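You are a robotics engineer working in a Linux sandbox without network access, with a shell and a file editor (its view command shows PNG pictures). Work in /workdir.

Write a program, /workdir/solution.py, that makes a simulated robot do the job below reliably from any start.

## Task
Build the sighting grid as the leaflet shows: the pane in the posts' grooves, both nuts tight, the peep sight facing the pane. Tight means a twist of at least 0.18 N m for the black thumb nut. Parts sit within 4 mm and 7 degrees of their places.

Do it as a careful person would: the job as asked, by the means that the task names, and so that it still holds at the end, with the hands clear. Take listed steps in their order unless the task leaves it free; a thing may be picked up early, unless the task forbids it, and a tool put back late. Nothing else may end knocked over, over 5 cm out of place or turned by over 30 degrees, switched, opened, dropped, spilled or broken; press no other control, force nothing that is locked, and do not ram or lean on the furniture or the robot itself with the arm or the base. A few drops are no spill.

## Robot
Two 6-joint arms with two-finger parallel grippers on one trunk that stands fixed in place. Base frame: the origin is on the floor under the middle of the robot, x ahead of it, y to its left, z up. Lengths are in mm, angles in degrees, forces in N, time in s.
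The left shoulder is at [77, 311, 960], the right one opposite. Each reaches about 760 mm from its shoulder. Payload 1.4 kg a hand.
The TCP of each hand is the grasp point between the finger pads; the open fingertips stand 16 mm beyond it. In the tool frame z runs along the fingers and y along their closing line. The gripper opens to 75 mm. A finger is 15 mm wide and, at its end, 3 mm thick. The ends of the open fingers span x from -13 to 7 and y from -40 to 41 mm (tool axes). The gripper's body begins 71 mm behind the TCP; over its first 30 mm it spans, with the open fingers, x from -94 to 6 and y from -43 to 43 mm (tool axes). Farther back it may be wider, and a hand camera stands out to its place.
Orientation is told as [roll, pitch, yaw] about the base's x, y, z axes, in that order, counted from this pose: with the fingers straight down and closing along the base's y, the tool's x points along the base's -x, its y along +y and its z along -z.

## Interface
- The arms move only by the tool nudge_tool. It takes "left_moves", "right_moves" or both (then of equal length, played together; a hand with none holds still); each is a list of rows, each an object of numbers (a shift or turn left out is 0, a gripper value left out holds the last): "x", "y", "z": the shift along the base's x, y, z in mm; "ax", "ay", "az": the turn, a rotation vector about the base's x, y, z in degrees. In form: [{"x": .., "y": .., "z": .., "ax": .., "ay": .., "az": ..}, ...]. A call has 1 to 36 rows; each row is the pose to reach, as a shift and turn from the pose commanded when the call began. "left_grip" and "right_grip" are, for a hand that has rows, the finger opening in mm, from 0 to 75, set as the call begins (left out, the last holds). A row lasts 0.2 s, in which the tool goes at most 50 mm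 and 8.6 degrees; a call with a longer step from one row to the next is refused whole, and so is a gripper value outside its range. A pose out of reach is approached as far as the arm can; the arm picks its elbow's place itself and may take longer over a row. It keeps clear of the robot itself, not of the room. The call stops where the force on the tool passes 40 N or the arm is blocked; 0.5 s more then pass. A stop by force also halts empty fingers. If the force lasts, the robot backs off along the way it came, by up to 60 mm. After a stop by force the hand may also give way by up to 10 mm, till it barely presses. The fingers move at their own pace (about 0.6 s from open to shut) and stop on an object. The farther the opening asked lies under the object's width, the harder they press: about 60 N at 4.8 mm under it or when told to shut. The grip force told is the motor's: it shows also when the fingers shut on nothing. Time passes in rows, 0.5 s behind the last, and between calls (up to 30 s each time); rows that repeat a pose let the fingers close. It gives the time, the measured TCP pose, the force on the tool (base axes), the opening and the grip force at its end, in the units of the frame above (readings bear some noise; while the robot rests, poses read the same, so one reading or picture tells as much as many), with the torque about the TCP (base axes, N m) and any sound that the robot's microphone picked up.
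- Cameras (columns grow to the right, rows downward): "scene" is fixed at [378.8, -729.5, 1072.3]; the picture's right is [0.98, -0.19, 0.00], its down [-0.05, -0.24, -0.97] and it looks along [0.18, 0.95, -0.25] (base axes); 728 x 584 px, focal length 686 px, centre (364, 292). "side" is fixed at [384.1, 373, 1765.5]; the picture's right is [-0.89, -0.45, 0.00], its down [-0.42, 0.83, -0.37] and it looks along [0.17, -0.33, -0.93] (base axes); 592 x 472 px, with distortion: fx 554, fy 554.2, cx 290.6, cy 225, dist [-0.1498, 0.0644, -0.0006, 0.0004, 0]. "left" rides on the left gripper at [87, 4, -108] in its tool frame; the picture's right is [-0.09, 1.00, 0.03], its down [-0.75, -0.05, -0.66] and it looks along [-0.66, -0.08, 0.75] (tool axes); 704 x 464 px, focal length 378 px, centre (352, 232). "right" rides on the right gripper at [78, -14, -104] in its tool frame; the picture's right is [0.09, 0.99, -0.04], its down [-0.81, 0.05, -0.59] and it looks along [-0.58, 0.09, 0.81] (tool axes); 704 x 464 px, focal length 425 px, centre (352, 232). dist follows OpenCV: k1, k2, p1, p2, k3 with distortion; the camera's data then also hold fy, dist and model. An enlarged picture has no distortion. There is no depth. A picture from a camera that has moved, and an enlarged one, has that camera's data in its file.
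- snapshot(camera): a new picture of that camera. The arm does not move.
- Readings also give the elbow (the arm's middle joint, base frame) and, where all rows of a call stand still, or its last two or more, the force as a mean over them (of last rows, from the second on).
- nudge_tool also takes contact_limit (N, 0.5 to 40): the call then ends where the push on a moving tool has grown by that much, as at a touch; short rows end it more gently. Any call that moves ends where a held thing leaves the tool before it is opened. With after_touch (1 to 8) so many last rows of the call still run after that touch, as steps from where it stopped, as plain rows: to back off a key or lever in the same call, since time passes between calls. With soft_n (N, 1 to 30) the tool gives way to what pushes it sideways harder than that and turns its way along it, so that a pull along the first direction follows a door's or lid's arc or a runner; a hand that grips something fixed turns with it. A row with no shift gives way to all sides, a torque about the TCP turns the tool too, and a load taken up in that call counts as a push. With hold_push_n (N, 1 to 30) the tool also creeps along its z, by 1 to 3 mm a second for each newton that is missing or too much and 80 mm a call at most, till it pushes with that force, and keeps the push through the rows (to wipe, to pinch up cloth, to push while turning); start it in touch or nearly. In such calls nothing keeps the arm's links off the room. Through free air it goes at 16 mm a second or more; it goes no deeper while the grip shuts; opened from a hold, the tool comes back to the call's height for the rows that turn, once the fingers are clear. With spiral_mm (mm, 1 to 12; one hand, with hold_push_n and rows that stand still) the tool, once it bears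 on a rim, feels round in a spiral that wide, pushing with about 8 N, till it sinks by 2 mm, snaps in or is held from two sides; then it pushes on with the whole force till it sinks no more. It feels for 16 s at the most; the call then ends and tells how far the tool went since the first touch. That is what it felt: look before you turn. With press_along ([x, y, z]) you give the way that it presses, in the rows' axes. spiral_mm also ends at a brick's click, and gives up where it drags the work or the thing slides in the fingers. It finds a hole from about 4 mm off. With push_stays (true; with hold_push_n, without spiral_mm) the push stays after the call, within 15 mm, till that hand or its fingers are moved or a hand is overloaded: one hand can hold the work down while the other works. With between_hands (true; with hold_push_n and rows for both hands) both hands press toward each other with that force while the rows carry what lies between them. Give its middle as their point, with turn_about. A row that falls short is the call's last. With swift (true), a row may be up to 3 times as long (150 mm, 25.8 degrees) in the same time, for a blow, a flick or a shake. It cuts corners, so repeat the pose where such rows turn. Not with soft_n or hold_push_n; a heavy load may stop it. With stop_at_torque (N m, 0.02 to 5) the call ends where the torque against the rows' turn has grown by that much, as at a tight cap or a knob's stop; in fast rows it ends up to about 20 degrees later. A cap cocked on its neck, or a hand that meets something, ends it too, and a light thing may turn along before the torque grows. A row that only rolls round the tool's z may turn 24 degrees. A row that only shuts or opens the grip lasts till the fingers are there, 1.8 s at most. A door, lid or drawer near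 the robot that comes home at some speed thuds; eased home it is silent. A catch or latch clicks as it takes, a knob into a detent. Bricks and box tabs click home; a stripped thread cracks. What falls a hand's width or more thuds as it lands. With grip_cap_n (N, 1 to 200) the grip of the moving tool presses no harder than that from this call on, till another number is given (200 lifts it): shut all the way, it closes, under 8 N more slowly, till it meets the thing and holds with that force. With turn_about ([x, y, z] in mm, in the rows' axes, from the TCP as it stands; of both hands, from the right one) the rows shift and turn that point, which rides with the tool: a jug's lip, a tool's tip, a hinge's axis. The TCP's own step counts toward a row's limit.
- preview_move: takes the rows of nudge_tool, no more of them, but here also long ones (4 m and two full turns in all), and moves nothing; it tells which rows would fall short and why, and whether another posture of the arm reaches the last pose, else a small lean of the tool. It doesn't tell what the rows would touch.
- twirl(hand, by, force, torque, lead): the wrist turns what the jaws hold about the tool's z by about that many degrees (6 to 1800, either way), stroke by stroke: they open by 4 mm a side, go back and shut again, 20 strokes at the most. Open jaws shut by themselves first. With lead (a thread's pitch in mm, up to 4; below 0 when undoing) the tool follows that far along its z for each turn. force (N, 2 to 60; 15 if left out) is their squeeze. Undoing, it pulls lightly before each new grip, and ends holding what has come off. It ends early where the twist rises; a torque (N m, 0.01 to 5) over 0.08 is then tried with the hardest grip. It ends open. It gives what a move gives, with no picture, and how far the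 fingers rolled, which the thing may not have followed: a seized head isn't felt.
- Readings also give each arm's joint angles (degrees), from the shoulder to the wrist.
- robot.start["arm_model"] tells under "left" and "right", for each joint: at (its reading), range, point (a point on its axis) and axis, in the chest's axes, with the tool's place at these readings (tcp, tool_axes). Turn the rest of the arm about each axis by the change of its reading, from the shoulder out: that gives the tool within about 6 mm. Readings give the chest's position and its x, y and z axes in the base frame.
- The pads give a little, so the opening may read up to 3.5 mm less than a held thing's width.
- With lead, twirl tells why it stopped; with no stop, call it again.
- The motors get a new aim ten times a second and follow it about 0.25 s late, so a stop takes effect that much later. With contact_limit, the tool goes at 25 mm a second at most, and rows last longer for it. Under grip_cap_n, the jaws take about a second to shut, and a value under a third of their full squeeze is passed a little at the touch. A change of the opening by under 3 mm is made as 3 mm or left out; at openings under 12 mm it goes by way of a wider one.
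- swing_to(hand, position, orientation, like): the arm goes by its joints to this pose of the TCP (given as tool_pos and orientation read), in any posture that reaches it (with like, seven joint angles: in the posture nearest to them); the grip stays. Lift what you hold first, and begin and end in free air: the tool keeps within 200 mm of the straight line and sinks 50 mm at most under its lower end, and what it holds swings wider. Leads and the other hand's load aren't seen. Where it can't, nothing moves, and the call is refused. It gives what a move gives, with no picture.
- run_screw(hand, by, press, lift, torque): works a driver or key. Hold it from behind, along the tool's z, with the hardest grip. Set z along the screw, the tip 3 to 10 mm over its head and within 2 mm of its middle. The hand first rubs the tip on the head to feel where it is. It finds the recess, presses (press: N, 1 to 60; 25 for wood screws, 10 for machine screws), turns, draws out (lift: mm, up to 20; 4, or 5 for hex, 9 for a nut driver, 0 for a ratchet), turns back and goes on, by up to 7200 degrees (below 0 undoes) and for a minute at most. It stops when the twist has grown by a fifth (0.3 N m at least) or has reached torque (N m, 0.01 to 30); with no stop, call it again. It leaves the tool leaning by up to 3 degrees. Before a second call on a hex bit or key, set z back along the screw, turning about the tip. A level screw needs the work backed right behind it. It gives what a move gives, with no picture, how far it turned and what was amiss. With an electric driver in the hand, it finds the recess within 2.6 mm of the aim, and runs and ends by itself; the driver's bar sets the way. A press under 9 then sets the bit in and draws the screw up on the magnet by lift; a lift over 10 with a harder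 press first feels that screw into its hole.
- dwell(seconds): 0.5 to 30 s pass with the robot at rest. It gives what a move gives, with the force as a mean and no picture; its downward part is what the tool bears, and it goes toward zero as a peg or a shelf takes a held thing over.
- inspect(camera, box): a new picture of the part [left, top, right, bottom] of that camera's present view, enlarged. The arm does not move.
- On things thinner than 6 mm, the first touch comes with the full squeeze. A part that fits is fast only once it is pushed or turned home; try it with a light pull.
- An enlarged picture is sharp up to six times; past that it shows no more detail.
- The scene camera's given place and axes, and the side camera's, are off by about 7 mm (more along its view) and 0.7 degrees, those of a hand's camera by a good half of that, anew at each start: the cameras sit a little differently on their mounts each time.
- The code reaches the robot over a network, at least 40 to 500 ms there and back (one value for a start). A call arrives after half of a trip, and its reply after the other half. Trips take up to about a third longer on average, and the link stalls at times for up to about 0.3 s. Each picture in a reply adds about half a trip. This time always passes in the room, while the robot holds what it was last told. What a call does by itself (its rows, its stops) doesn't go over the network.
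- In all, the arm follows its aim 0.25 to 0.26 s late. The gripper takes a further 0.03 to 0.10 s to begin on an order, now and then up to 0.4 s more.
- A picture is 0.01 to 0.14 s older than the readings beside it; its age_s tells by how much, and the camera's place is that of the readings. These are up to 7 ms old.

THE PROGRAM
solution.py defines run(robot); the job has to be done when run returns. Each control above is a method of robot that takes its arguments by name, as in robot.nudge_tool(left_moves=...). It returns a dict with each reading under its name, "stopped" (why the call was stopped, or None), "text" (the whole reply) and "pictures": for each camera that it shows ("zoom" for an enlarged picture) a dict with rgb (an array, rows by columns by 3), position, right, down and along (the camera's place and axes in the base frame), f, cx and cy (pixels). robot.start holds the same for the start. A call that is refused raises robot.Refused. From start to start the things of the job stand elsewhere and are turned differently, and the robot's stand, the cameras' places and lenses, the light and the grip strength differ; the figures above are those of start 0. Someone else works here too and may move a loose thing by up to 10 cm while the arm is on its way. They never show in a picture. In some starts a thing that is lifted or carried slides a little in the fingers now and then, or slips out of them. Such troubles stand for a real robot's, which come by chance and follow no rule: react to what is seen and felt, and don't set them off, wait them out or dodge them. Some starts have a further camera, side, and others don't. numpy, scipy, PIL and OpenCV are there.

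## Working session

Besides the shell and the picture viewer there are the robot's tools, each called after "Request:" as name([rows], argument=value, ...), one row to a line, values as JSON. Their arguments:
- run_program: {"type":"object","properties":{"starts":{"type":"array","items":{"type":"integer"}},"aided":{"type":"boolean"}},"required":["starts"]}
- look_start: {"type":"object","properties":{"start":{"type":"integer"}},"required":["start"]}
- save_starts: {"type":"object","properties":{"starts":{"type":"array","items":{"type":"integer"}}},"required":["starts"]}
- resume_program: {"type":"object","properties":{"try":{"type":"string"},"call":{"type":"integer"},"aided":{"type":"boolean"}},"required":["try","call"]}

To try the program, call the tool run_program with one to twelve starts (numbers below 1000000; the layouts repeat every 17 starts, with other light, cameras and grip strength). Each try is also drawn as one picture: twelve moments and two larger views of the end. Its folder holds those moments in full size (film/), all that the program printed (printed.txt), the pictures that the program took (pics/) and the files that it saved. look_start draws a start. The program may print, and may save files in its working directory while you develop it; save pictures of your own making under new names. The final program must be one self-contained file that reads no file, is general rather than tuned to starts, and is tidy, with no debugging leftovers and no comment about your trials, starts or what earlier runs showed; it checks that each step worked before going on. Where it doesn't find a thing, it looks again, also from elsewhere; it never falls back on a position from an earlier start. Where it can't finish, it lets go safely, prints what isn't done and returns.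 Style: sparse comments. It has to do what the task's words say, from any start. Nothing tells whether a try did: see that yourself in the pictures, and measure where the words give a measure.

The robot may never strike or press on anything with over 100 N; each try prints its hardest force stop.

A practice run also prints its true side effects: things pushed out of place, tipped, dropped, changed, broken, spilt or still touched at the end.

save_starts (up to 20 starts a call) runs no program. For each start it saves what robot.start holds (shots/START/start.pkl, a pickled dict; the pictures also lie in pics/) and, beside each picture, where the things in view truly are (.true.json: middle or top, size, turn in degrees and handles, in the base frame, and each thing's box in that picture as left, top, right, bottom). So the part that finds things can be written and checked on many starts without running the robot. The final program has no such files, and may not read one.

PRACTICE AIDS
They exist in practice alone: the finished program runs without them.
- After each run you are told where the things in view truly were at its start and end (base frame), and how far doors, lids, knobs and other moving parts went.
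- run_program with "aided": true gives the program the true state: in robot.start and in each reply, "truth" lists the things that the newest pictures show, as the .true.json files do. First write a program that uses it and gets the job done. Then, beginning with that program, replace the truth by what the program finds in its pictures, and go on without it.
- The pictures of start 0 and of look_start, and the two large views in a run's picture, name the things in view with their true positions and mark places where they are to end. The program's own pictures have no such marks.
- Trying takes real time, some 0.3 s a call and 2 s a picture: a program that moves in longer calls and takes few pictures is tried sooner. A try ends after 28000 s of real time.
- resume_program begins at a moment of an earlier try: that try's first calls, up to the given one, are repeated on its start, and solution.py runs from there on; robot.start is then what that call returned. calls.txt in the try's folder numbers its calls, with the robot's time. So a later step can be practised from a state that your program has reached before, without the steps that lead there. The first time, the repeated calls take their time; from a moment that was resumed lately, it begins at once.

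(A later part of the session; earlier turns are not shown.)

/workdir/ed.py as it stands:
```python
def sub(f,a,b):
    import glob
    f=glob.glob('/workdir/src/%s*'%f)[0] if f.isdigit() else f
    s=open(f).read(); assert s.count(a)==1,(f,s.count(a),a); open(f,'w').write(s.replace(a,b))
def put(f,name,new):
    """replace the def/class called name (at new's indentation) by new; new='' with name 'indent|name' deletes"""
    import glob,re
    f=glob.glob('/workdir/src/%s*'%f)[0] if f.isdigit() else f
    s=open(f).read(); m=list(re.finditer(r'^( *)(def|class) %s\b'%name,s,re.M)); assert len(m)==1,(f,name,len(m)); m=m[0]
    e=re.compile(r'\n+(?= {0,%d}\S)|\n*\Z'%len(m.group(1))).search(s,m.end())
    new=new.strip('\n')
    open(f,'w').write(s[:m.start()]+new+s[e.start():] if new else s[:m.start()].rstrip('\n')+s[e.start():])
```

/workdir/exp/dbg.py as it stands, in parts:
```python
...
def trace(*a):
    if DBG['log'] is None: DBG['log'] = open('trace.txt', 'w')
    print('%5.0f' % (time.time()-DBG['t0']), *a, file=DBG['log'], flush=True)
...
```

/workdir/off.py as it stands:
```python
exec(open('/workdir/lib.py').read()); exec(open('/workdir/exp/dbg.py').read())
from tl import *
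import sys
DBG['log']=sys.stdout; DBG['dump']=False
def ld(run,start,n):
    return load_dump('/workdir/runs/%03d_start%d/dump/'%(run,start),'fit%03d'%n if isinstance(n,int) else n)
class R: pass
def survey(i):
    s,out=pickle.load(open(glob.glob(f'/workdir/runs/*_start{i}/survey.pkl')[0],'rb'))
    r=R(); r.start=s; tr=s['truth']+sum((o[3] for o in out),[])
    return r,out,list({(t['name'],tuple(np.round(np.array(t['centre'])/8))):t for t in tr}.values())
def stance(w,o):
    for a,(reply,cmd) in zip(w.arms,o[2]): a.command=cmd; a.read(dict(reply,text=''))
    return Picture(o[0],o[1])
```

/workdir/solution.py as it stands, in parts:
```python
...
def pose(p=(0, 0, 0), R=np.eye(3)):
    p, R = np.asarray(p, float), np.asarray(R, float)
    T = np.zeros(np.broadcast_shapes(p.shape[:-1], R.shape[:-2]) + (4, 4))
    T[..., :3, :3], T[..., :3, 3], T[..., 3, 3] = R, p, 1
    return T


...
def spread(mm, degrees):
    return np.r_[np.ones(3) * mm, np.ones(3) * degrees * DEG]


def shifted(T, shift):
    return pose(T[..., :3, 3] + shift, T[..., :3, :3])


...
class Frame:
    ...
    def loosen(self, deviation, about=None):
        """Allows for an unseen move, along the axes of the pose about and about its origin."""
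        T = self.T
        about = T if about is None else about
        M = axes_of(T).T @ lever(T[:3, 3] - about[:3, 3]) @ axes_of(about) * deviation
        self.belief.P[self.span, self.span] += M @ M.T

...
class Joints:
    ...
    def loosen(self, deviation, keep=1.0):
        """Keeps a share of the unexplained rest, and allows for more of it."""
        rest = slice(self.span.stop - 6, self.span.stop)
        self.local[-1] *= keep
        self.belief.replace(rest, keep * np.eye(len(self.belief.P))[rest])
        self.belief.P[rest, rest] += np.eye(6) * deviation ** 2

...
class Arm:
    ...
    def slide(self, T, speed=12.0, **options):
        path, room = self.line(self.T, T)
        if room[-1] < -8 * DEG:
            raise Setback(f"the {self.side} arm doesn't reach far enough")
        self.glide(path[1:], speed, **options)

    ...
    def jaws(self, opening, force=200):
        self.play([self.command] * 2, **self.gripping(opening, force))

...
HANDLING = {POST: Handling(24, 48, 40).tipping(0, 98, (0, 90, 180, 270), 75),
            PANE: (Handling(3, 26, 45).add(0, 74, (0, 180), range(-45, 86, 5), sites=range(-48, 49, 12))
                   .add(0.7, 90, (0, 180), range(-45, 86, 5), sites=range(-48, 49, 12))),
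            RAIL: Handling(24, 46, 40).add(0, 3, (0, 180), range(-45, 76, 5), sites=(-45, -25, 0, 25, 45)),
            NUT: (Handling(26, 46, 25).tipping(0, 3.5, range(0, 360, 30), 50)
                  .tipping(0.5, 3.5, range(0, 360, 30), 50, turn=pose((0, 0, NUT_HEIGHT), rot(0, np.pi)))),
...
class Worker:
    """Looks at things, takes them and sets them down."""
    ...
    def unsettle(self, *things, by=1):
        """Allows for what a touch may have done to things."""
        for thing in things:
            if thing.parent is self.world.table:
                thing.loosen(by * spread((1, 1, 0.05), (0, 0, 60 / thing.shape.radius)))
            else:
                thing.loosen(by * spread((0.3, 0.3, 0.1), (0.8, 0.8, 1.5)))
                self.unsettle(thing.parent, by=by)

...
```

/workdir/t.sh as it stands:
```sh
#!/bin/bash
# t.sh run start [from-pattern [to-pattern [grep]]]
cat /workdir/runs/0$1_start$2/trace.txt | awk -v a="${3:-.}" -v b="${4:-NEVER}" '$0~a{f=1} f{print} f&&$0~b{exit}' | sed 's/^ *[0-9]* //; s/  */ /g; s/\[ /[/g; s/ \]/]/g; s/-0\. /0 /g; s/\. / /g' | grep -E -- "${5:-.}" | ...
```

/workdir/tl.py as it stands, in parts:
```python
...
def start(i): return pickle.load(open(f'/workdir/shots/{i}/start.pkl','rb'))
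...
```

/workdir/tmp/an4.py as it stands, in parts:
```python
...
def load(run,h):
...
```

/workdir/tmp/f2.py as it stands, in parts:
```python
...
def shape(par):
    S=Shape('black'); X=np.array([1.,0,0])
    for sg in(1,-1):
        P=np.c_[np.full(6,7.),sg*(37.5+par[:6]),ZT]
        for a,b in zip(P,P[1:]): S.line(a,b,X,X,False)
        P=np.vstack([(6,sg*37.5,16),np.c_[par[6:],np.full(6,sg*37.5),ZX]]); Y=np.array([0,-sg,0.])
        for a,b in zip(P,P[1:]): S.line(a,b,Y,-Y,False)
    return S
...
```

```bash
cd /workdir && python3 - <<'E'
from ed import *
sub('80','''thing.loosen(by * spread((1, 1, 0.05), (0, 0, 60 / thing.shape.radius)))''','''thing.loosen(by * spread((1, 1, 0.05), (0, 0, 60 / thing.shape.radius)), pose(thing.middle))''')
E
cat > exp/inj.py <<'E'
START = int(os.getcwd().split('start')[-1]) if 'start' in os.getcwd() else -1
NOSIDE = {21, 23, 27, 31, 33}
DROPS = {22: [('post', 'lift'), ('nut', 'lift'), ('peep sight', 'lift')], 24: [('stem', 'lift'), ('rail', 'lift'), ('pane', 'lift')],
         26: [('nut', 'way'), ('stem', 'way'), ('peep sight', 'way')]}
_run = run
def run(robot):
    if START in NOSIDE: robot.start['pictures'].pop('side', None)
    _run(robot)
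def _slip(arm, stage):
    todo = DROPS.get(START, [])
    if arm.load and (arm.load.name, stage) in todo:
        todo.remove((arm.load.name, stage)); trace('INJECT', arm.load.name, stage); print('inject', arm.load.name, stage)
        arm.jaws(arm.opening+9); arm.jaws(0, HANDLING[arm.load.shape].force)
def _pictures_of(job, arm, point, width, f=Worker.pictures_of):
    _slip(arm, 'lift'); return f(job, arm, point, width)
def _insert(job, arm, seat, f=Worker.insert):
    if (arm.load.name, 'way') in DROPS.get(START, []):
        arm.slide(shifted(arm.T, np.array([-12, 22, 5]))); _slip(arm, 'way')
    _slip(arm, 'hover'); return f(job, arm, seat)
Worker.pictures_of, Worker.insert = _pictures_of, _insert
E
cat build.sh; ./build.sh exp/dbg.py exp/inj.py; rm -rf runs/036_*/dump; tail -5 solution.py
```

```text
#!/bin/bash
cd /workdir
python3 - "$@" <<'P'
import sys,glob
parts=[open(f).read().strip('\n') for f in sorted(glob.glob('src/*.py'))]
open('lib.py','w').write('\n\n\n'.join(parts)+'\n')
parts+=[open(f).read().strip('\n') for f in sys.argv[1:]]
open('solution.py','w').write('\n\n\n'.join(parts)+'\n')
P
python3 -m py_compile solution.py
def _insert(job, arm, seat, f=Worker.insert):
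    if (arm.load.name, 'way') in DROPS.get(START, []):
        arm.slide(shifted(arm.T, np.array([-12, 22, 5]))); _slip(arm, 'way')
    _slip(arm, 'hover'); return f(job, arm, seat)
Worker.pictures_of, Worker.insert = _pictures_of, _insert
```

Request:
run_program(starts=[21,22,23,24,26,27,31,33], aided=true)

```text
start 21: the program ran to its end; ended at 1361 s after 620 calls; force stops 0; side effects: none; picture: runs/040_start21/film.png
truly, at the start (base frame, mm): grid frame base middle [542.0, -91.0, 745.0], turned -104.0 degrees; grooved post middle [464.0, 97.0, 817.0], turned 82.0 degrees; grooved post middle [526.0, 88.0, 817.0], turned -86.0 degrees; grid pane middle [447.0, -271.0, 792.0], turned 4.0 degrees; top rail middle [346.0, -53.0, 742.0], turned -127.0 degrees; sight stem middle [369.0, 63.0, 761.0], turned 169.0 degrees; peep sight middle [319.0, 110.0, 756.0], turned -149.0 degrees; black thumb nut middle [455.0, -385.0, 742.0], turned -87.0 degrees; black thumb nut middle [381.0, -178.0, 742.0], turned -159.0 degrees; pane holder middle [447.0, -269.0, 746.0], turned -86.0 degrees; post holder middle [526.0, 88.0, 745.0], turned -98.0 degrees; thick thumb middle [505.0, 304.0, 762.0], turned -126.0 degrees; wooden palm middle [578.0, 305.0, 782.0], turned -121.0 degrees; prism arm middle [374.0, -430.0, 749.0], turned -125.0 degrees; wrist stand middle [532.0, 405.0, 765.0], turned -86.0 degrees; brass column middle [565.0, -436.0, 811.0], turned -96.0 degrees
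truly, at the end (base frame, mm): grid frame base middle [542.0, -90.0, 745.0], turned -105.0 degrees; grooved post middle [569.0, -174.0, 818.0], turned 72.0 degrees; grooved post middle [608.0, -32.0, 818.0], turned -108.0 degrees; grid pane middle [589.0, -103.0, 810.0], turned 75.0 degrees; top rail middle [589.0, -103.0, 874.0], turned -105.0 degrees; sight stem middle [492.0, -77.0, 767.0], turned 75.0 degrees; peep sight middle [492.0, -77.0, 804.0], turned -105.0 degrees; black thumb nut middle [569.0, -174.0, 889.0], turned -90.0 degrees; black thumb nut middle [608.0, -32.0, 889.0], turned -169.0 degrees; prism arm middle [374.0, -430.0, 749.0], turned -125.0 degrees; brass column middle [565.0, -436.0, 811.0], turned -96.0 degrees; thick thumb middle [505.0, 304.0, 762.0], turned -126.0 degrees; pane holder middle [447.0, -269.0, 746.0], turned -86.0 degrees; wrist stand middle [532.0, 405.0, 765.0], turned -86.0 degrees; lucida board middle [459.0, -647.0, 762.0], turned -82.0 degrees; long finger joint middle [558.0, 574.0, 770.0], turned -104.0 degrees
The sighting grid is built and both nuts are tight. clock 1361

start 22: the program ran to its end; ended at 2234 s after 781 calls; force stops 0; side effects: gf stem on the floor; picture: runs/040_start22/film.png
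truly, at the start (base frame, mm): grid frame base middle [484.0, -19.0, 755.0], turned 84.0 degrees; grooved post middle [432.0, 143.0, 826.0], turned -167.0 degrees; grooved post middle [494.0, 144.0, 826.0], turned -167.0 degrees; grid pane middle [561.0, -221.0, 802.0], turned -34.0 degrees; top rail middle [362.0, -21.0, 751.0], turned -97.0 degrees; sight stem middle [289.0, 165.0, 770.0], turned 36.0 degrees; peep sight middle [503.0, 199.0, 766.0], turned 19.0 degrees; black thumb nut middle [353.0, -212.0, 752.0], turned 76.0 degrees; black thumb nut middle [390.0, -290.0, 752.0], turned -73.0 degrees; thick thumb middle [404.0, 292.0, 772.0], turned -134.0 degrees; pane holder middle [562.0, -220.0, 756.0], turned -124.0 degrees; brass column middle [523.0, -349.0, 821.0], turned -137.0 degrees; long finger joint middle [470.0, 676.0, 779.0], turned -110.0 degrees; wooden palm middle [524.0, 296.0, 791.0], turned -134.0 degrees; post holder middle [494.0, 144.0, 754.0], turned -89.0 degrees; column holder middle [523.0, -349.0, 758.0], turned -137.0 degrees
truly, at the end (base frame, mm): grid frame base middle [484.0, -19.0, 755.0], turned 84.0 degrees; grooved post middle [336.0, 147.0, 763.0], turned 2.0 degrees; grooved post middle [429.0, -88.0, 827.0], turned 84.0 degrees; grid pane middle [561.0, -221.0, 802.0], turned -34.0 degrees; top rail middle [362.0, -21.0, 751.0], turned -97.0 degrees; peep sight middle [503.0, 199.0, 766.0], turned 19.0 degrees; black thumb nut middle [353.0, -212.0, 752.0], turned 76.0 degrees; black thumb nut middle [390.0, -290.0, 752.0], turned -73.0 degrees; prism arm middle [317.0, -436.0, 758.0], turned -43.0 degrees; thick thumb middle [404.0, 292.0, 772.0], turned -134.0 degrees; brass column middle [523.0, -349.0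, 821.0], turned -137.0 degrees; lucida board middle [452.0, -594.0, 772.0], turned -56.0 degrees; column holder middle [523.0, -349.0, 758.0], turned -137.0 degrees; wooden palm middle [524.0, 296.0, 791.0], turned -134.0 degrees; long finger joint middle [470.0, 676.0, 779.0], turned -110.0 degrees; wrist stand middle [563.0, 526.0, 775.0], turned -139.0 degrees
inject post lift
Setback: the post isn't seen in the fingers.
Setback: the part that goes in socket 2 is not found within reach.
Setback: the part that goes in socket 2 is not found within reach.
Setback: the part that goes in socket 2 is not found within reach.
Setback: the part that goes in socket 2 is not found within reach.
Setback: the part that goes in socket 2 is not found within reach.
Setback: the part that goes in socket 2 is not found within reach.
Setback: the part that goes in socket 2 is not found within reach.
Not done: putting the post in socket 2, and the steps after that. clock 2233

start 23: the program ran to its end; ended at 1311 s after 684 calls; force stops 0; side effects: none; picture: runs/040_start23/film.png
truly, at the start (base frame, mm): grid frame base middle [551.0, 4.0, 751.0], turned -106.0 degrees; grooved post middle [428.0, -218.0, 823.0], turned 168.0 degrees; grooved post middle [485.0, -244.0, 823.0], turned 66.0 degrees; grid pane middle [535.0, 181.0, 798.0], turned -5.0 degrees; top rail middle [424.0, -57.0, 748.0], turned -101.0 degrees; sight stem middle [328.0, 117.0, 767.0], turned 69.0 degrees; peep sight middle [508.0, 260.0, 762.0], turned -132.0 degrees; black thumb nut middle [316.0, -95.0, 748.0], turned 119.0 degrees; black thumb nut middle [314.0, -235.0, 748.0], turned 85.0 degrees; post holder middle [485.0, -244.0, 751.0], turned -114.0 degrees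; prism arm middle [348.0, -376.0, 755.0], turned -76.0 degrees; pane holder middle [535.0, 183.0, 752.0], turned -95.0 degrees; brass column middle [546.0, -406.0, 817.0], turned -108.0 degrees; column holder middle [546.0, -406.0, 754.0], turned -108.0 degrees; thick thumb middle [449.0, 408.0, 768.0], turned -36.0 degrees; wooden palm middle [583.0, 389.0, 788.0], turned -80.0 degrees
truly, at the end (base frame, mm): grid frame base middle [551.0, 3.0, 751.0], turned -107.0 degrees; grooved post middle [618.0, 61.0, 824.0], turned -108.0 degrees; grooved post middle [576.0, -81.0, 824.0], turned 70.0 degrees; grid pane middle [597.0, -10.0, 816.0], turned 74.0 degrees; top rail middle [597.0, -11.0, 880.0], turned -107.0 degrees; sight stem middle [502.0, 18.0, 773.0], turned 74.0 degrees; peep sight middle [502.0, 18.0, 810.0], turned -106.0 degrees; black thumb nut middle [618.0, 61.0, 895.0], turned 134.0 degrees; black thumb nut middle [576.0, -81.0, 895.0], turned 5.0 degrees; prism arm middle [348.0, -376.0, 755.0], turned -76.0 degrees; thick thumb middle [449.0, 408.0, 768.0], turned -36.0 degrees; brass column middle [546.0, -406.0, 817.0], turned -108.0 degrees; lucida board middle [460.0, -578.0, 768.0], turned -51.0 degrees; column holder middle [546.0, -406.0, 754.0], turned -108.0 degrees; post holder middle [483.0, -241.0, 751.0], turned -114.0 degrees; wooden palm middle [583.0, 389.0, 788.0], turned -80.0 degrees
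The sighting grid is built and both nuts are tight. clock 1311

start 24: the program ran to its end; ended at 1287 s after 730 calls; force stops 0; side effects: none; picture: runs/040_start24/film.png
truly, at the start (base frame, mm): grid frame base middle [396.0, 36.0, 758.0], turned -88.0 degrees; grooved post middle [296.0, 198.0, 830.0], turned 118.0 degrees; grooved post middle [351.0, 227.0, 830.0], turned 128.0 degrees; grid pane middle [369.0, -145.0, 805.0], turned 18.0 degrees; top rail middle [227.0, -53.0, 755.0], turned -92.0 degrees; sight stem middle [502.0, -51.0, 774.0], turned -175.0 degrees; peep sight middle [237.0, 108.0, 769.0], turned -130.0 degrees; black thumb nut middle [281.0, -18.0, 755.0], turned -54.0 degrees; black thumb nut middle [509.0, -119.0, 755.0], turned 70.0 degrees; post holder middle [351.0, 227.0, 758.0], turned -62.0 degrees; brass column middle [429.0, -377.0, 824.0], turned -101.0 degrees; prism arm middle [240.0, -384.0, 762.0], turned -23.0 degrees; thick thumb middle [332.0, 343.0, 775.0], turned -38.0 degrees; column holder middle [429.0, -377.0, 761.0], turned -101.0 degrees; lucida board middle [412.0, -565.0, 775.0], turned -85.0 degrees; wooden palm middle [464.0, 356.0, 795.0], turned -59.0 degrees
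truly, at the end (base frame, mm): grid frame base middle [396.0, 36.0, 758.0], turned -88.0 degrees; grooved post middle [442.0, 112.0, 831.0], turned -90.0 degrees; grooved post middle [447.0, -36.0, 831.0], turned 89.0 degrees; grid pane middle [444.0, 38.0, 823.0], turned 92.0 degrees; top rail middle [445.0, 38.0, 887.0], turned -88.0 degrees; sight stem middle [344.0, 35.0, 780.0], turned -179.0 degrees; peep sight middle [344.0, 35.0, 817.0], turned -90.0 degrees; black thumb nut middle [442.0, 112.0, 902.0], turned -20.0 degrees; black thumb nut middle [447.0, -36.0, 902.0], turned 37.0 degrees; brass column middle [429.0, -377.0, 824.0], turned -101.0 degrees; prism arm middle [240.0, -384.0, 762.0], turned -23.0 degrees; thick thumb middle [332.0, 343.0, 775.0], turned -38.0 degrees; wrist stand middle [357.0, 575.0, 778.0], turned -117.0 degrees; column holder middle [429.0, -377.0, 761.0], turned -101.0 degrees; lucida board middle [412.0, -565.0, 775.0], turned -85.0 degrees; wooden palm middle [464.0, 356.0, 795.0], turned -59.0 degrees
inject pane lift
inject rail lift
Setback: the rail isn't seen in the fingers.
Setback: the rail is not where it was.
inject stem lift
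The sighting grid is built and both nuts are tight. clock 1287

start 26: the program ran to its end; ended at 1680 s after 770 calls; force stops 0; side effects: none; picture: runs/040_start26/film.png
truly, at the start (base frame, mm): grid frame base middle [476.0, -81.0, 751.0], turned -106.0 degrees; grooved post middle [432.0, 87.0, 822.0], turned -95.0 degrees; grooved post middle [492.0, 71.0, 822.0], turned 173.0 degrees; grid pane middle [540.0, -270.0, 798.0], turned 7.0 degrees; top rail middle [339.0, 108.0, 747.0], turned -102.0 degrees; sight stem middle [636.0, -76.0, 766.0], turned 64.0 degrees; peep sight middle [697.0, 195.0, 762.0], turned 11.0 degrees; black thumb nut middle [379.0, -325.0, 748.0], turned 143.0 degrees; black thumb nut middle [398.0, -233.0, 748.0], turned -34.0 degrees; thick thumb middle [476.0, 329.0, 768.0], turned -71.0 degrees; wrist stand middle [538.0, 475.0, 771.0], turned -69.0 degrees; prism arm middle [381.0, -400.0, 754.0], turned -138.0 degrees; pane holder middle [539.0, -268.0, 752.0], turned -83.0 degrees; long finger joint middle [539.0, 593.0, 775.0], turned -99.0 degrees; brass column middle [551.0, -390.0, 817.0], turned -62.0 degrees; post holder middle [492.0, 71.0, 750.0], turned -105.0 degrees
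truly, at the end (base frame, mm): grid frame base middle [476.0, -81.0, 751.0], turned -106.0 degrees; grooved post middle [543.0, -23.0, 823.0], turned -108.0 degrees; grooved post middle [502.0, -165.0, 823.0], turned 74.0 degrees; grid pane middle [522.0, -95.0, 816.0], turned 74.0 degrees; top rail middle [523.0, -94.0, 879.0], turned -107.0 degrees; sight stem middle [636.0, -76.0, 766.0], turned 64.0 degrees; peep sight middle [697.0, 195.0, 762.0], turned 11.0 degrees; black thumb nut middle [543.0, -23.0, 895.0], turned -157.0 degrees; black thumb nut middle [485.0, 35.0, 752.0], turned 163.0 degrees; prism arm middle [381.0, -400.0, 754.0], turned -138.0 degrees; brass column middle [551.0, -390.0, 817.0], turned -62.0 degrees; thick thumb middle [476.0, 329.0, 768.0], turned -71.0 degrees; lucida board middle [437.0, -621.0, 768.0], turned -80.0 degrees; column holder middle [551.0, -390.0, 754.0], turned -62.0 degrees; wrist stand middle [538.0, 475.0, 771.0], turned -69.0 degrees; long finger joint middle [539.0, 593.0, 775.0], turned -99.0 degrees
Setback: the rail is not where it was.
inject nut way
Setback: the nut isn't seen in the fingers.
Setback: the part that goes on stud 2 is not found within reach.
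Setback: the part that goes on stud 2 is not found within reach.
Setback: the part that goes on stud 2 is not found within reach.
Setback: the part that goes on stud 2 is not found within reach.
Setback: the part that goes on stud 2 is not found within reach.
Setback: the part that goes on stud 2 is not found within reach.
Setback: the part that goes on stud 2 is not found within reach.
Not done: putting the nut on stud 2, and the steps after that. clock 1680

start 27: the program ran to its end; ended at 1422 s after 595 calls; force stops 0; side effects: none; picture: runs/040_start27/film.png
truly, at the start (base frame, mm): grid frame base middle [457.0, -3.0, 750.0], turned -95.0 degrees; grooved post middle [486.0, -189.0, 821.0], turned -65.0 degrees; grooved post middle [427.0, -207.0, 821.0], turned -80.0 degrees; grid pane middle [490.0, 176.0, 797.0], turned 169.0 degrees; top rail middle [326.0, -8.0, 746.0], turned -101.0 degrees; sight stem middle [390.0, 237.0, 765.0], turned 176.0 degrees; peep sight middle [574.0, 46.0, 761.0], turned 22.0 degrees; black thumb nut middle [267.0, -18.0, 747.0], turned 97.0 degrees; black thumb nut middle [314.0, -124.0, 747.0], turned -87.0 degrees; pane holder middle [490.0, 174.0, 751.0], turned 79.0 degrees; post holder middle [427.0, -207.0, 749.0], turned 107.0 degrees; brass column middle [430.0, -356.0, 816.0], turned -74.0 degrees; wooden palm middle [476.0, 350.0, 786.0], turned -93.0 degrees; column holder middle [430.0, -356.0, 753.0], turned -74.0 degrees; prism arm middle [313.0, -395.0, 753.0], turned -102.0 degrees; thick thumb middle [387.0, 438.0, 767.0], turned -131.0 degrees
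truly, at the end (base frame, mm): grid frame base middle [457.0, -3.0, 750.0], turned -95.0 degrees; grooved post middle [498.0, -80.0, 822.0], turned 83.0 degrees; grooved post middle [511.0, 67.0, 822.0], turned -97.0 degrees; grid pane middle [505.0, -6.0, 815.0], turned 85.0 degrees; top rail middle [505.0, -7.0, 878.0], turned -94.0 degrees; sight stem middle [405.0, 2.0, 771.0], turned 176.0 degrees; peep sight middle [405.0, 2.0, 809.0], turned 85.0 degrees; black thumb nut middle [511.0, 67.0, 894.0], turned 161.0 degrees; black thumb nut middle [499.0, -80.0, 894.0], turned -151.0 degrees; prism arm middle [313.0, -395.0, 753.0], turned -102.0 degrees; brass column middle [430.0, -356.0, 816.0], turned -74.0 degrees; thick thumb middle [387.0, 438.0, 767.0], turned -131.0 degrees; column holder middle [430.0, -356.0, 753.0], turned -74.0 degrees; wooden palm middle [476.0, 350.0, 786.0], turned -93.0 degrees; wrist stand middle [423.0, 582.0, 770.0], turned -34.0 degrees; lucida board middle [460.0, -572.0, 767.0], turned -70.0 degrees
The sighting grid is built and both nuts are tight. clock 1421

start 31: the program ran to its end; ended at 1299 s after 621 calls; force stops 0; side effects: none; picture: runs/040_start31/film.png
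truly, at the start (base frame, mm): grid frame base middle [455.0, -41.0, 743.0], turned -84.0 degrees; grooved post middle [350.0, 101.0, 814.0], turned 101.0 degrees; grooved post middle [412.0, 104.0, 814.0], turned 82.0 degrees; grid pane middle [446.0, -245.0, 790.0], turned 9.0 degrees; top rail middle [296.0, -78.0, 739.0], turned -81.0 degrees; sight stem middle [461.0, 185.0, 758.0], turned -16.0 degrees; peep sight middle [465.0, 231.0, 753.0], turned 114.0 degrees; black thumb nut middle [282.0, 99.0, 740.0], turned 172.0 degrees; black thumb nut middle [276.0, -204.0, 740.0], turned -13.0 degrees; thick thumb middle [355.0, 274.0, 760.0], turned -110.0 degrees; pane holder middle [445.0, -244.0, 744.0], turned -81.0 degrees; post holder middle [412.0, 104.0, 742.0], turned -87.0 degrees; brass column middle [432.0, -375.0, 809.0], turned -115.0 degrees; wooden palm middle [437.0, 343.0, 779.0], turned -95.0 degrees; column holder middle [432.0, -375.0, 746.0], turned -115.0 degrees; prism arm middle [312.0, -448.0, 746.0], turned -48.0 degrees
truly, at the end (base frame, mm): grid frame base middle [455.0, -42.0, 743.0], turned -85.0 degrees; grooved post middle [509.0, -111.0, 815.0], turned 92.0 degrees; grooved post middle [496.0, 36.0, 815.0], turned -88.0 degrees; grid pane middle [502.0, -36.0, 808.0], turned 95.0 degrees; top rail middle [502.0, -37.0, 871.0], turned -84.0 degrees; sight stem middle [403.0, -46.0, 764.0], turned -85.0 degrees; peep sight middle [403.0, -47.0, 801.0], turned 95.0 degrees; black thumb nut middle [496.0, 36.0, 887.0], turned 86.0 degrees; black thumb nut middle [509.0, -111.0, 887.0], turned -124.0 degrees; brass column middle [432.0, -375.0, 809.0], turned -115.0 degrees; prism arm middle [312.0, -448.0, 746.0], turned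 -48.0 degrees; wrist stand middle [377.0, 534.0, 763.0], turned -125.0 degrees; column holder middle [432.0, -375.0, 746.0], turned -115.0 degrees; wooden palm middle [437.0, 343.0, 779.0], turned -95.0 degrees; thick thumb middle [355.0, 274.0, 760.0], turned -110.0 degrees; lucida board middle [426.0, -615.0, 760.0], turned -61.0 degrees
The sighting grid is built and both nuts are tight. clock 1299

start 33: the program ran to its end; ended at 1170 s after 585 calls; force stops 0; side effects: none; picture: runs/040_start33/film.png
truly, at the start (base frame, mm): grid frame base middle [426.0, -97.0, 753.0], turned 72.0 degrees; grooved post middle [388.0, -239.0, 824.0], turned 73.0 degrees; grooved post middle [447.0, -257.0, 824.0], turned -95.0 degrees; grid pane middle [456.0, 98.0, 800.0], turned 31.0 degrees; top rail middle [395.0, -359.0, 749.0], turned 7.0 degrees; sight stem middle [237.0, 42.0, 768.0], turned -136.0 degrees; peep sight middle [309.0, 7.0, 763.0], turned -6.0 degrees; black thumb nut middle [266.0, -231.0, 750.0], turned 173.0 degrees; black thumb nut middle [251.0, -322.0, 750.0], turned -163.0 degrees; post holder middle [447.0, -257.0, 752.0], turned -107.0 degrees; pane holder middle [455.0, 99.0, 754.0], turned -59.0 degrees; prism arm middle [272.0, -514.0, 756.0], turned -135.0 degrees; brass column middle [506.0, -461.0, 819.0], turned -136.0 degrees; thick thumb middle [425.0, 240.0, 770.0], turned -148.0 degrees; column holder middle [506.0, -461.0, 756.0], turned -136.0 degrees; wooden palm middle [475.0, 314.0, 789.0], turned -144.0 degrees
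truly, at the end (base frame, mm): grid frame base middle [426.0, -97.0, 753.0], turned 72.0 degrees; grooved post middle [358.0, -153.0, 825.0], turned 69.0 degrees; grooved post middle [403.0, -12.0, 825.0], turned -111.0 degrees; grid pane middle [381.0, -83.0, 818.0], turned 72.0 degrees; top rail middle [379.0, -83.0, 881.0], turned 72.0 degrees; sight stem middle [475.0, -113.0, 774.0], turned 162.0 degrees; peep sight middle [475.0, -113.0, 811.0], turned -107.0 degrees; black thumb nut middle [403.0, -12.0, 897.0], turned 105.0 degrees; black thumb nut middle [358.0, -153.0, 897.0], turned -113.0 degrees; prism arm middle [272.0, -514.0, 756.0], turned -135.0 degrees; wrist stand middle [429.0, 421.0, 773.0], turned -111.0 degrees; brass column middle [506.0, -461.0, 819.0], turned -136.0 degrees; long finger joint middle [417.0, 583.0, 777.0], turned -117.0 degrees; wooden palm middle [475.0, 314.0, 789.0], turned -144.0 degrees; column holder middle [506.0, -461.0, 756.0], turned -136.0 degrees; thick thumb middle [425.0, 240.0, 770.0], turned -148.0 degrees
The sighting grid is built and both nuts are tight. clock 1170
```

```bash
cd /workdir; ./t.sh 40 22 'INJECT' 'STEP 4' 'guess post|marks|SURVEY|=====|load' | head -30 | cut -c1-100; grep post runs/040_start22/truth.txt | head -9; ./t.sh 40 26 'INJECT' '=====' 'guess nut|marks|SURVEY|=====|load' | head -30| cut -c1-100;  grep nut runs/040_start26/truth.txt | head -6; cat tmp/p4.py; ./t.sh 40 26 '= rail' 'SETBACK'; ./t.sh 40 24 'STEP 5' 'SETBACK'; grep rail runs/040_start2[46]/truth.txt | cut -c10- | awk 'NR<6||/26/' | head -9
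```

```text
 load 0 0 0.06
 load 0 0.25 0.04
 load 3 0.15 -0.01
 load 11 0.15 -0.03
 load 20 0.15 -0.02
 load 29 0.15 -0.07
guess post [427 145 822.] 0 91 0.09
guess post [430 143 854.] 0 -167 0.08
guess post [423 -93 824.] 0 81 0.06
guess post [551 148 822.] 0 91 0.04
guess post [427 145 822.] 0 91 0.09
guess post [367 152 752.] 90 71 0.12
guess post [350 147 752.] 90 25 0.16
guess post [500 -351 752.] 90 119 0.09
guess post [496 -351 752.] 90 124 0.1
guess post [544 316 752.] 90 41 0.09
guess post [544 311 752.] 90 -148 0.08
guess post [524 -361 752.] 90 -88 0.07
guess post [524 -361 752.] 90 -84 0.06
guess post [465 -501 752.] 90 30 0.17
guess post [475 -517 752.] 90 84 0.19
guess post [397 -512 752.] 90 90 0.22
guess post [389 -516 752.] 90 -153 0.19
guess post [524 -361 752.] 90 -88 0.07
guess post [524 -361 752.] 90 -84 0.06
guess post [539 306 752.] 90 -148 0.12
guess post [539 311 752.] 90 -139 0.1
guess post [462 -500 752.] 90 151 0.1
guess post [443 -517 752.] 90 -121 0.14
guess post [203 -183 752.] 90 4 0.04
2  grooved post [432.0, 143.0, 826.0] -167.0 0
2  grooved post [494.0, 144.0, 826.0] -167.0 0
2  post holder [494.0, 144.0, 754.0] -89.0 0
96  grooved post [336.0, 147.0, 763.0] 2.0 99
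96  grooved post [488.0, 147.0, 826.0] -166.0 0
96  post holder [488.0, 147.0, 754.0] -88.0 0
586  grooved post [486.0, 148.0, 855.0] -167.0 1
588  grooved post [429.0, -83.0, 855.0] 84.0 1
592  grooved post [429.0, -86.0, 845.0] 84.0 0
 load 0 0 0.09
 load 0 0.25 0.13
 load 3 0.15 0.06
 load 11 0.15 -0.03
 load 20 0.15 0.0
 load 29 0.15 -0.03
guess nut [537 -22 901.] 0 -107 0.11
guess nut [481 34 747.] 0 0 0.21
guess nut [482 28 747.] 180 -12 0.22
guess nut [482 29 752.] 90 -151 0.22
guess nut [480 36 752.] 90 -21 0.33
guess nut [478 37 752.] 90 18 0.2
guess nut [478 31 752.] 90 155 0.27
guess nut [488 477 747.] 0 2 0.12
guess nut [496 502 747.] 180 0 0.09
guess nut [480 487 752.] 90 69 0.11
guess nut [486 481 752.] 90 112 0.06
guess nut [486 488 752.] 90 40 0.14
guess nut [486 476 752.] 90 67 0.06
guess nut [527 435 747.] 0 0 0.06
guess nut [527 435 747.] 180 0 0.05
guess nut [561 431 752.] 90 -121 0.14
guess nut [527 429 752.] 90 180 0.06
guess nut [533 429 752.] 90 157 0.07
guess nut [527 429 752.] 90 -157 0.06
guess nut [487 474 747.] 0 2 0.13
guess nut [491 474 747.] 180 3 0.11
guess nut [486 476 752.] 90 67 0.06
guess nut [486 476 752.] 90 90 0.05
guess nut [486 476 752.] 90 112 0.05
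2  black thumb nut [379.0, -325.0, 748.0] 143.0 0
2  black thumb nut [398.0, -233.0, 748.0] -34.0 0
227  black thumb nut [398.0, -233.0, 763.0] -34.0 0
228  black thumb nut [544.0, -22.0, 928.0] -31.0 3
230  black thumb nut [485.0, 35.0, 752.0] 163.0 90
469  black thumb nut [379.0, -325.0, 763.0] 143.0 0
from off import *
DBG['log']=open('/dev/null','w')
def world(i):
    w=load_dump('tmp/w/%d_'%i,'world')[0]
    r,out,tr=survey(i); pics=[]
    for o in out[:1]+out[2:]: p=stance(w,o); p.stances=w.stances; pics.append(p)
    w.clutter=Clutter(w,Finder(w,pics).views())
    for t in w.things: t.seat=None
    return w
def why(w,t,T=None,lift=28):
    how=HANDLING[t.shape]; T=t.T if T is None else T
    for a in w.arms:
        space=Space(w,a,[t],True); tool=T@how.grasps
        q,cost=strain(a,np.stack([tool, shifted(tool, lift * UP), backed_off(tool, 25), backed_off(tool, 50)], 1))
        ok=(tool[:,2,2]<.1)&(np.abs(tool[:,2,1])<.3)&np.isfinite(cost).all(1)
        print(t.name,T[:3,3].round(),a.side,'reach',ok.sum(),end=' ')
        if not ok.any(): print(); continue
        Q=q[ok].reshape(-1,6); c,r=a.body(Q,how.opening); c=c[:,4:]; r=r[4:]
        hand=a.hand(how.opening); asr=apply(a.chain.forward(Q+a.joints.read-a.q),hand[:,:3])
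        G=np.array([(space.boxes.distance(c)-r).min(1),(c[...,2]-space.floor-r).min(1),(w.clutter.distance(c)-r).min(1),(space.trunk.distance(asr)-hand[:,3]).min(1)-6]).reshape(4,-1,4).min(2)
        h=a.hand(how.opening); own=(np.min([s.outside(apply(how.grasps[ok], h[:, :3])) for s in t.shape.solids],0) - h[:, 3]).min(1)
        G=np.vstack([G,own]); k=np.argsort(-G.min(0))[:2]
        print('box,floor,clutter,trunk,own',*[(G[:,j].round(1),'tilt %d az %d'%(np.arctan2(-tool[ok][j][2,0],-tool[ok][j][2,2])/DEG,np.arctan2(-tool[ok][j][0,1],tool[ok][j][1,1])/DEG)) for j in k])
===== rail on the posts right 0.7 tilt 40 clock 284.1
 fit 163 all right lder 0.22 rail 0.02
 fit 164 all right lder 0.43 rail 0.02
 fit 165 inger ri:95/0.44 ri:101/0.42 [0 -0.1 0 0 0 0.]
 fit 166 rail ri:137/0.02 [0 0 0 0 0 0.]
 fit 167 rail ri:111/0.00 sc:172/0.01 si:107/0.02 [0 0 0 0 0 0.]
 fit 168 rail ri:110/0.00 sc:172/0.00 si:119/0.00 [0 0 0 0 0 0.]
SETBACK the rail is not where it was
STEP 5 clock 386.5
===== rail on the posts left 1.3 tilt 40 clock 386.5
 fit 187 all left base 0.47 lder 0.41 nut 0.56 rail 0.02
 fit 188 inger le:79/0.51 le:79/0.35 [-0.1 0.3 0 0 0 0.]
 fit 189 rail le:89/0.02 [0 0 0 0 0 0.]
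 fit 190 rail le:93/0.28 sc:143/0.02 si:39/0.00 [-0.6 -0.3 0 0 0 -0.1]
 fit 191 rail le:91/0.21 sc:136/0.03 si:34/0.01 [0 0 0 0 0 0.]
SETBACK the rail is not where it was
start24/truth.txt:2  top rail [227.0, -53.0, 755.0] -92.0 0
start24/truth.txt:141  top rail [226.0, -51.0, 755.0] -92.0 0
start24/truth.txt:186  top rail [218.0, -139.0, 755.0] -92.0 0
start24/truth.txt:227  top rail [213.0, -138.0, 770.0] -99.0 7
start24/truth.txt:228  top rail [442.0, 38.0, 931.0] -88.0 0
start26/truth.txt:2  top rail [339.0, 108.0, 747.0] -102.0 0
start26/truth.txt:162  top rail [344.0, 195.0, 747.0] -103.0 0
start26/truth.txt:204  top rail [342.0, 193.0, 759.0] -103.0 1
start26/truth.txt:205  top rail [521.0, -96.0, 927.0] -106.0 2
```

```bash
cd /workdir && ls && cat build.sh && wc -l src/*.py
```

```text
__pycache__
bak
build.sh
ed.py
exp
lib.py
off.py
pics
runs
shots
solution.py
src
start0
t.sh
tl.py
tmp
v.sh
#!/bin/bash
cd /workdir
python3 - "$@" <<'P'
import sys,glob
parts=[open(f).read().strip('\n') for f in sorted(glob.glob('src/*.py'))]
open('lib.py','w').write('\n\n\n'.join(parts)+'\n')
parts+=[open(f).read().strip('\n') for f in sys.argv[1:]]
open('solution.py','w').write('\n\n\n'.join(parts)+'\n')
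P
python3 -m py_compile solution.py
   112 src/10_geom.py
    60 src/15_kin.py
   120 src/20_shapes.py
    70 src/25_parts.py
   171 src/30_vision.py
   194 src/40_belief.py
   231 src/50_arm.py
   178 src/60_world.py
   224 src/65_search.py
   151 src/70_plan.py
    88 src/75_seats.py
    85 src/78_choice.py
   275 src/80_work.py
   100 src/85_screw.py
   106 src/87_tow.py
   244 src/90_job.py
  2409 total
```

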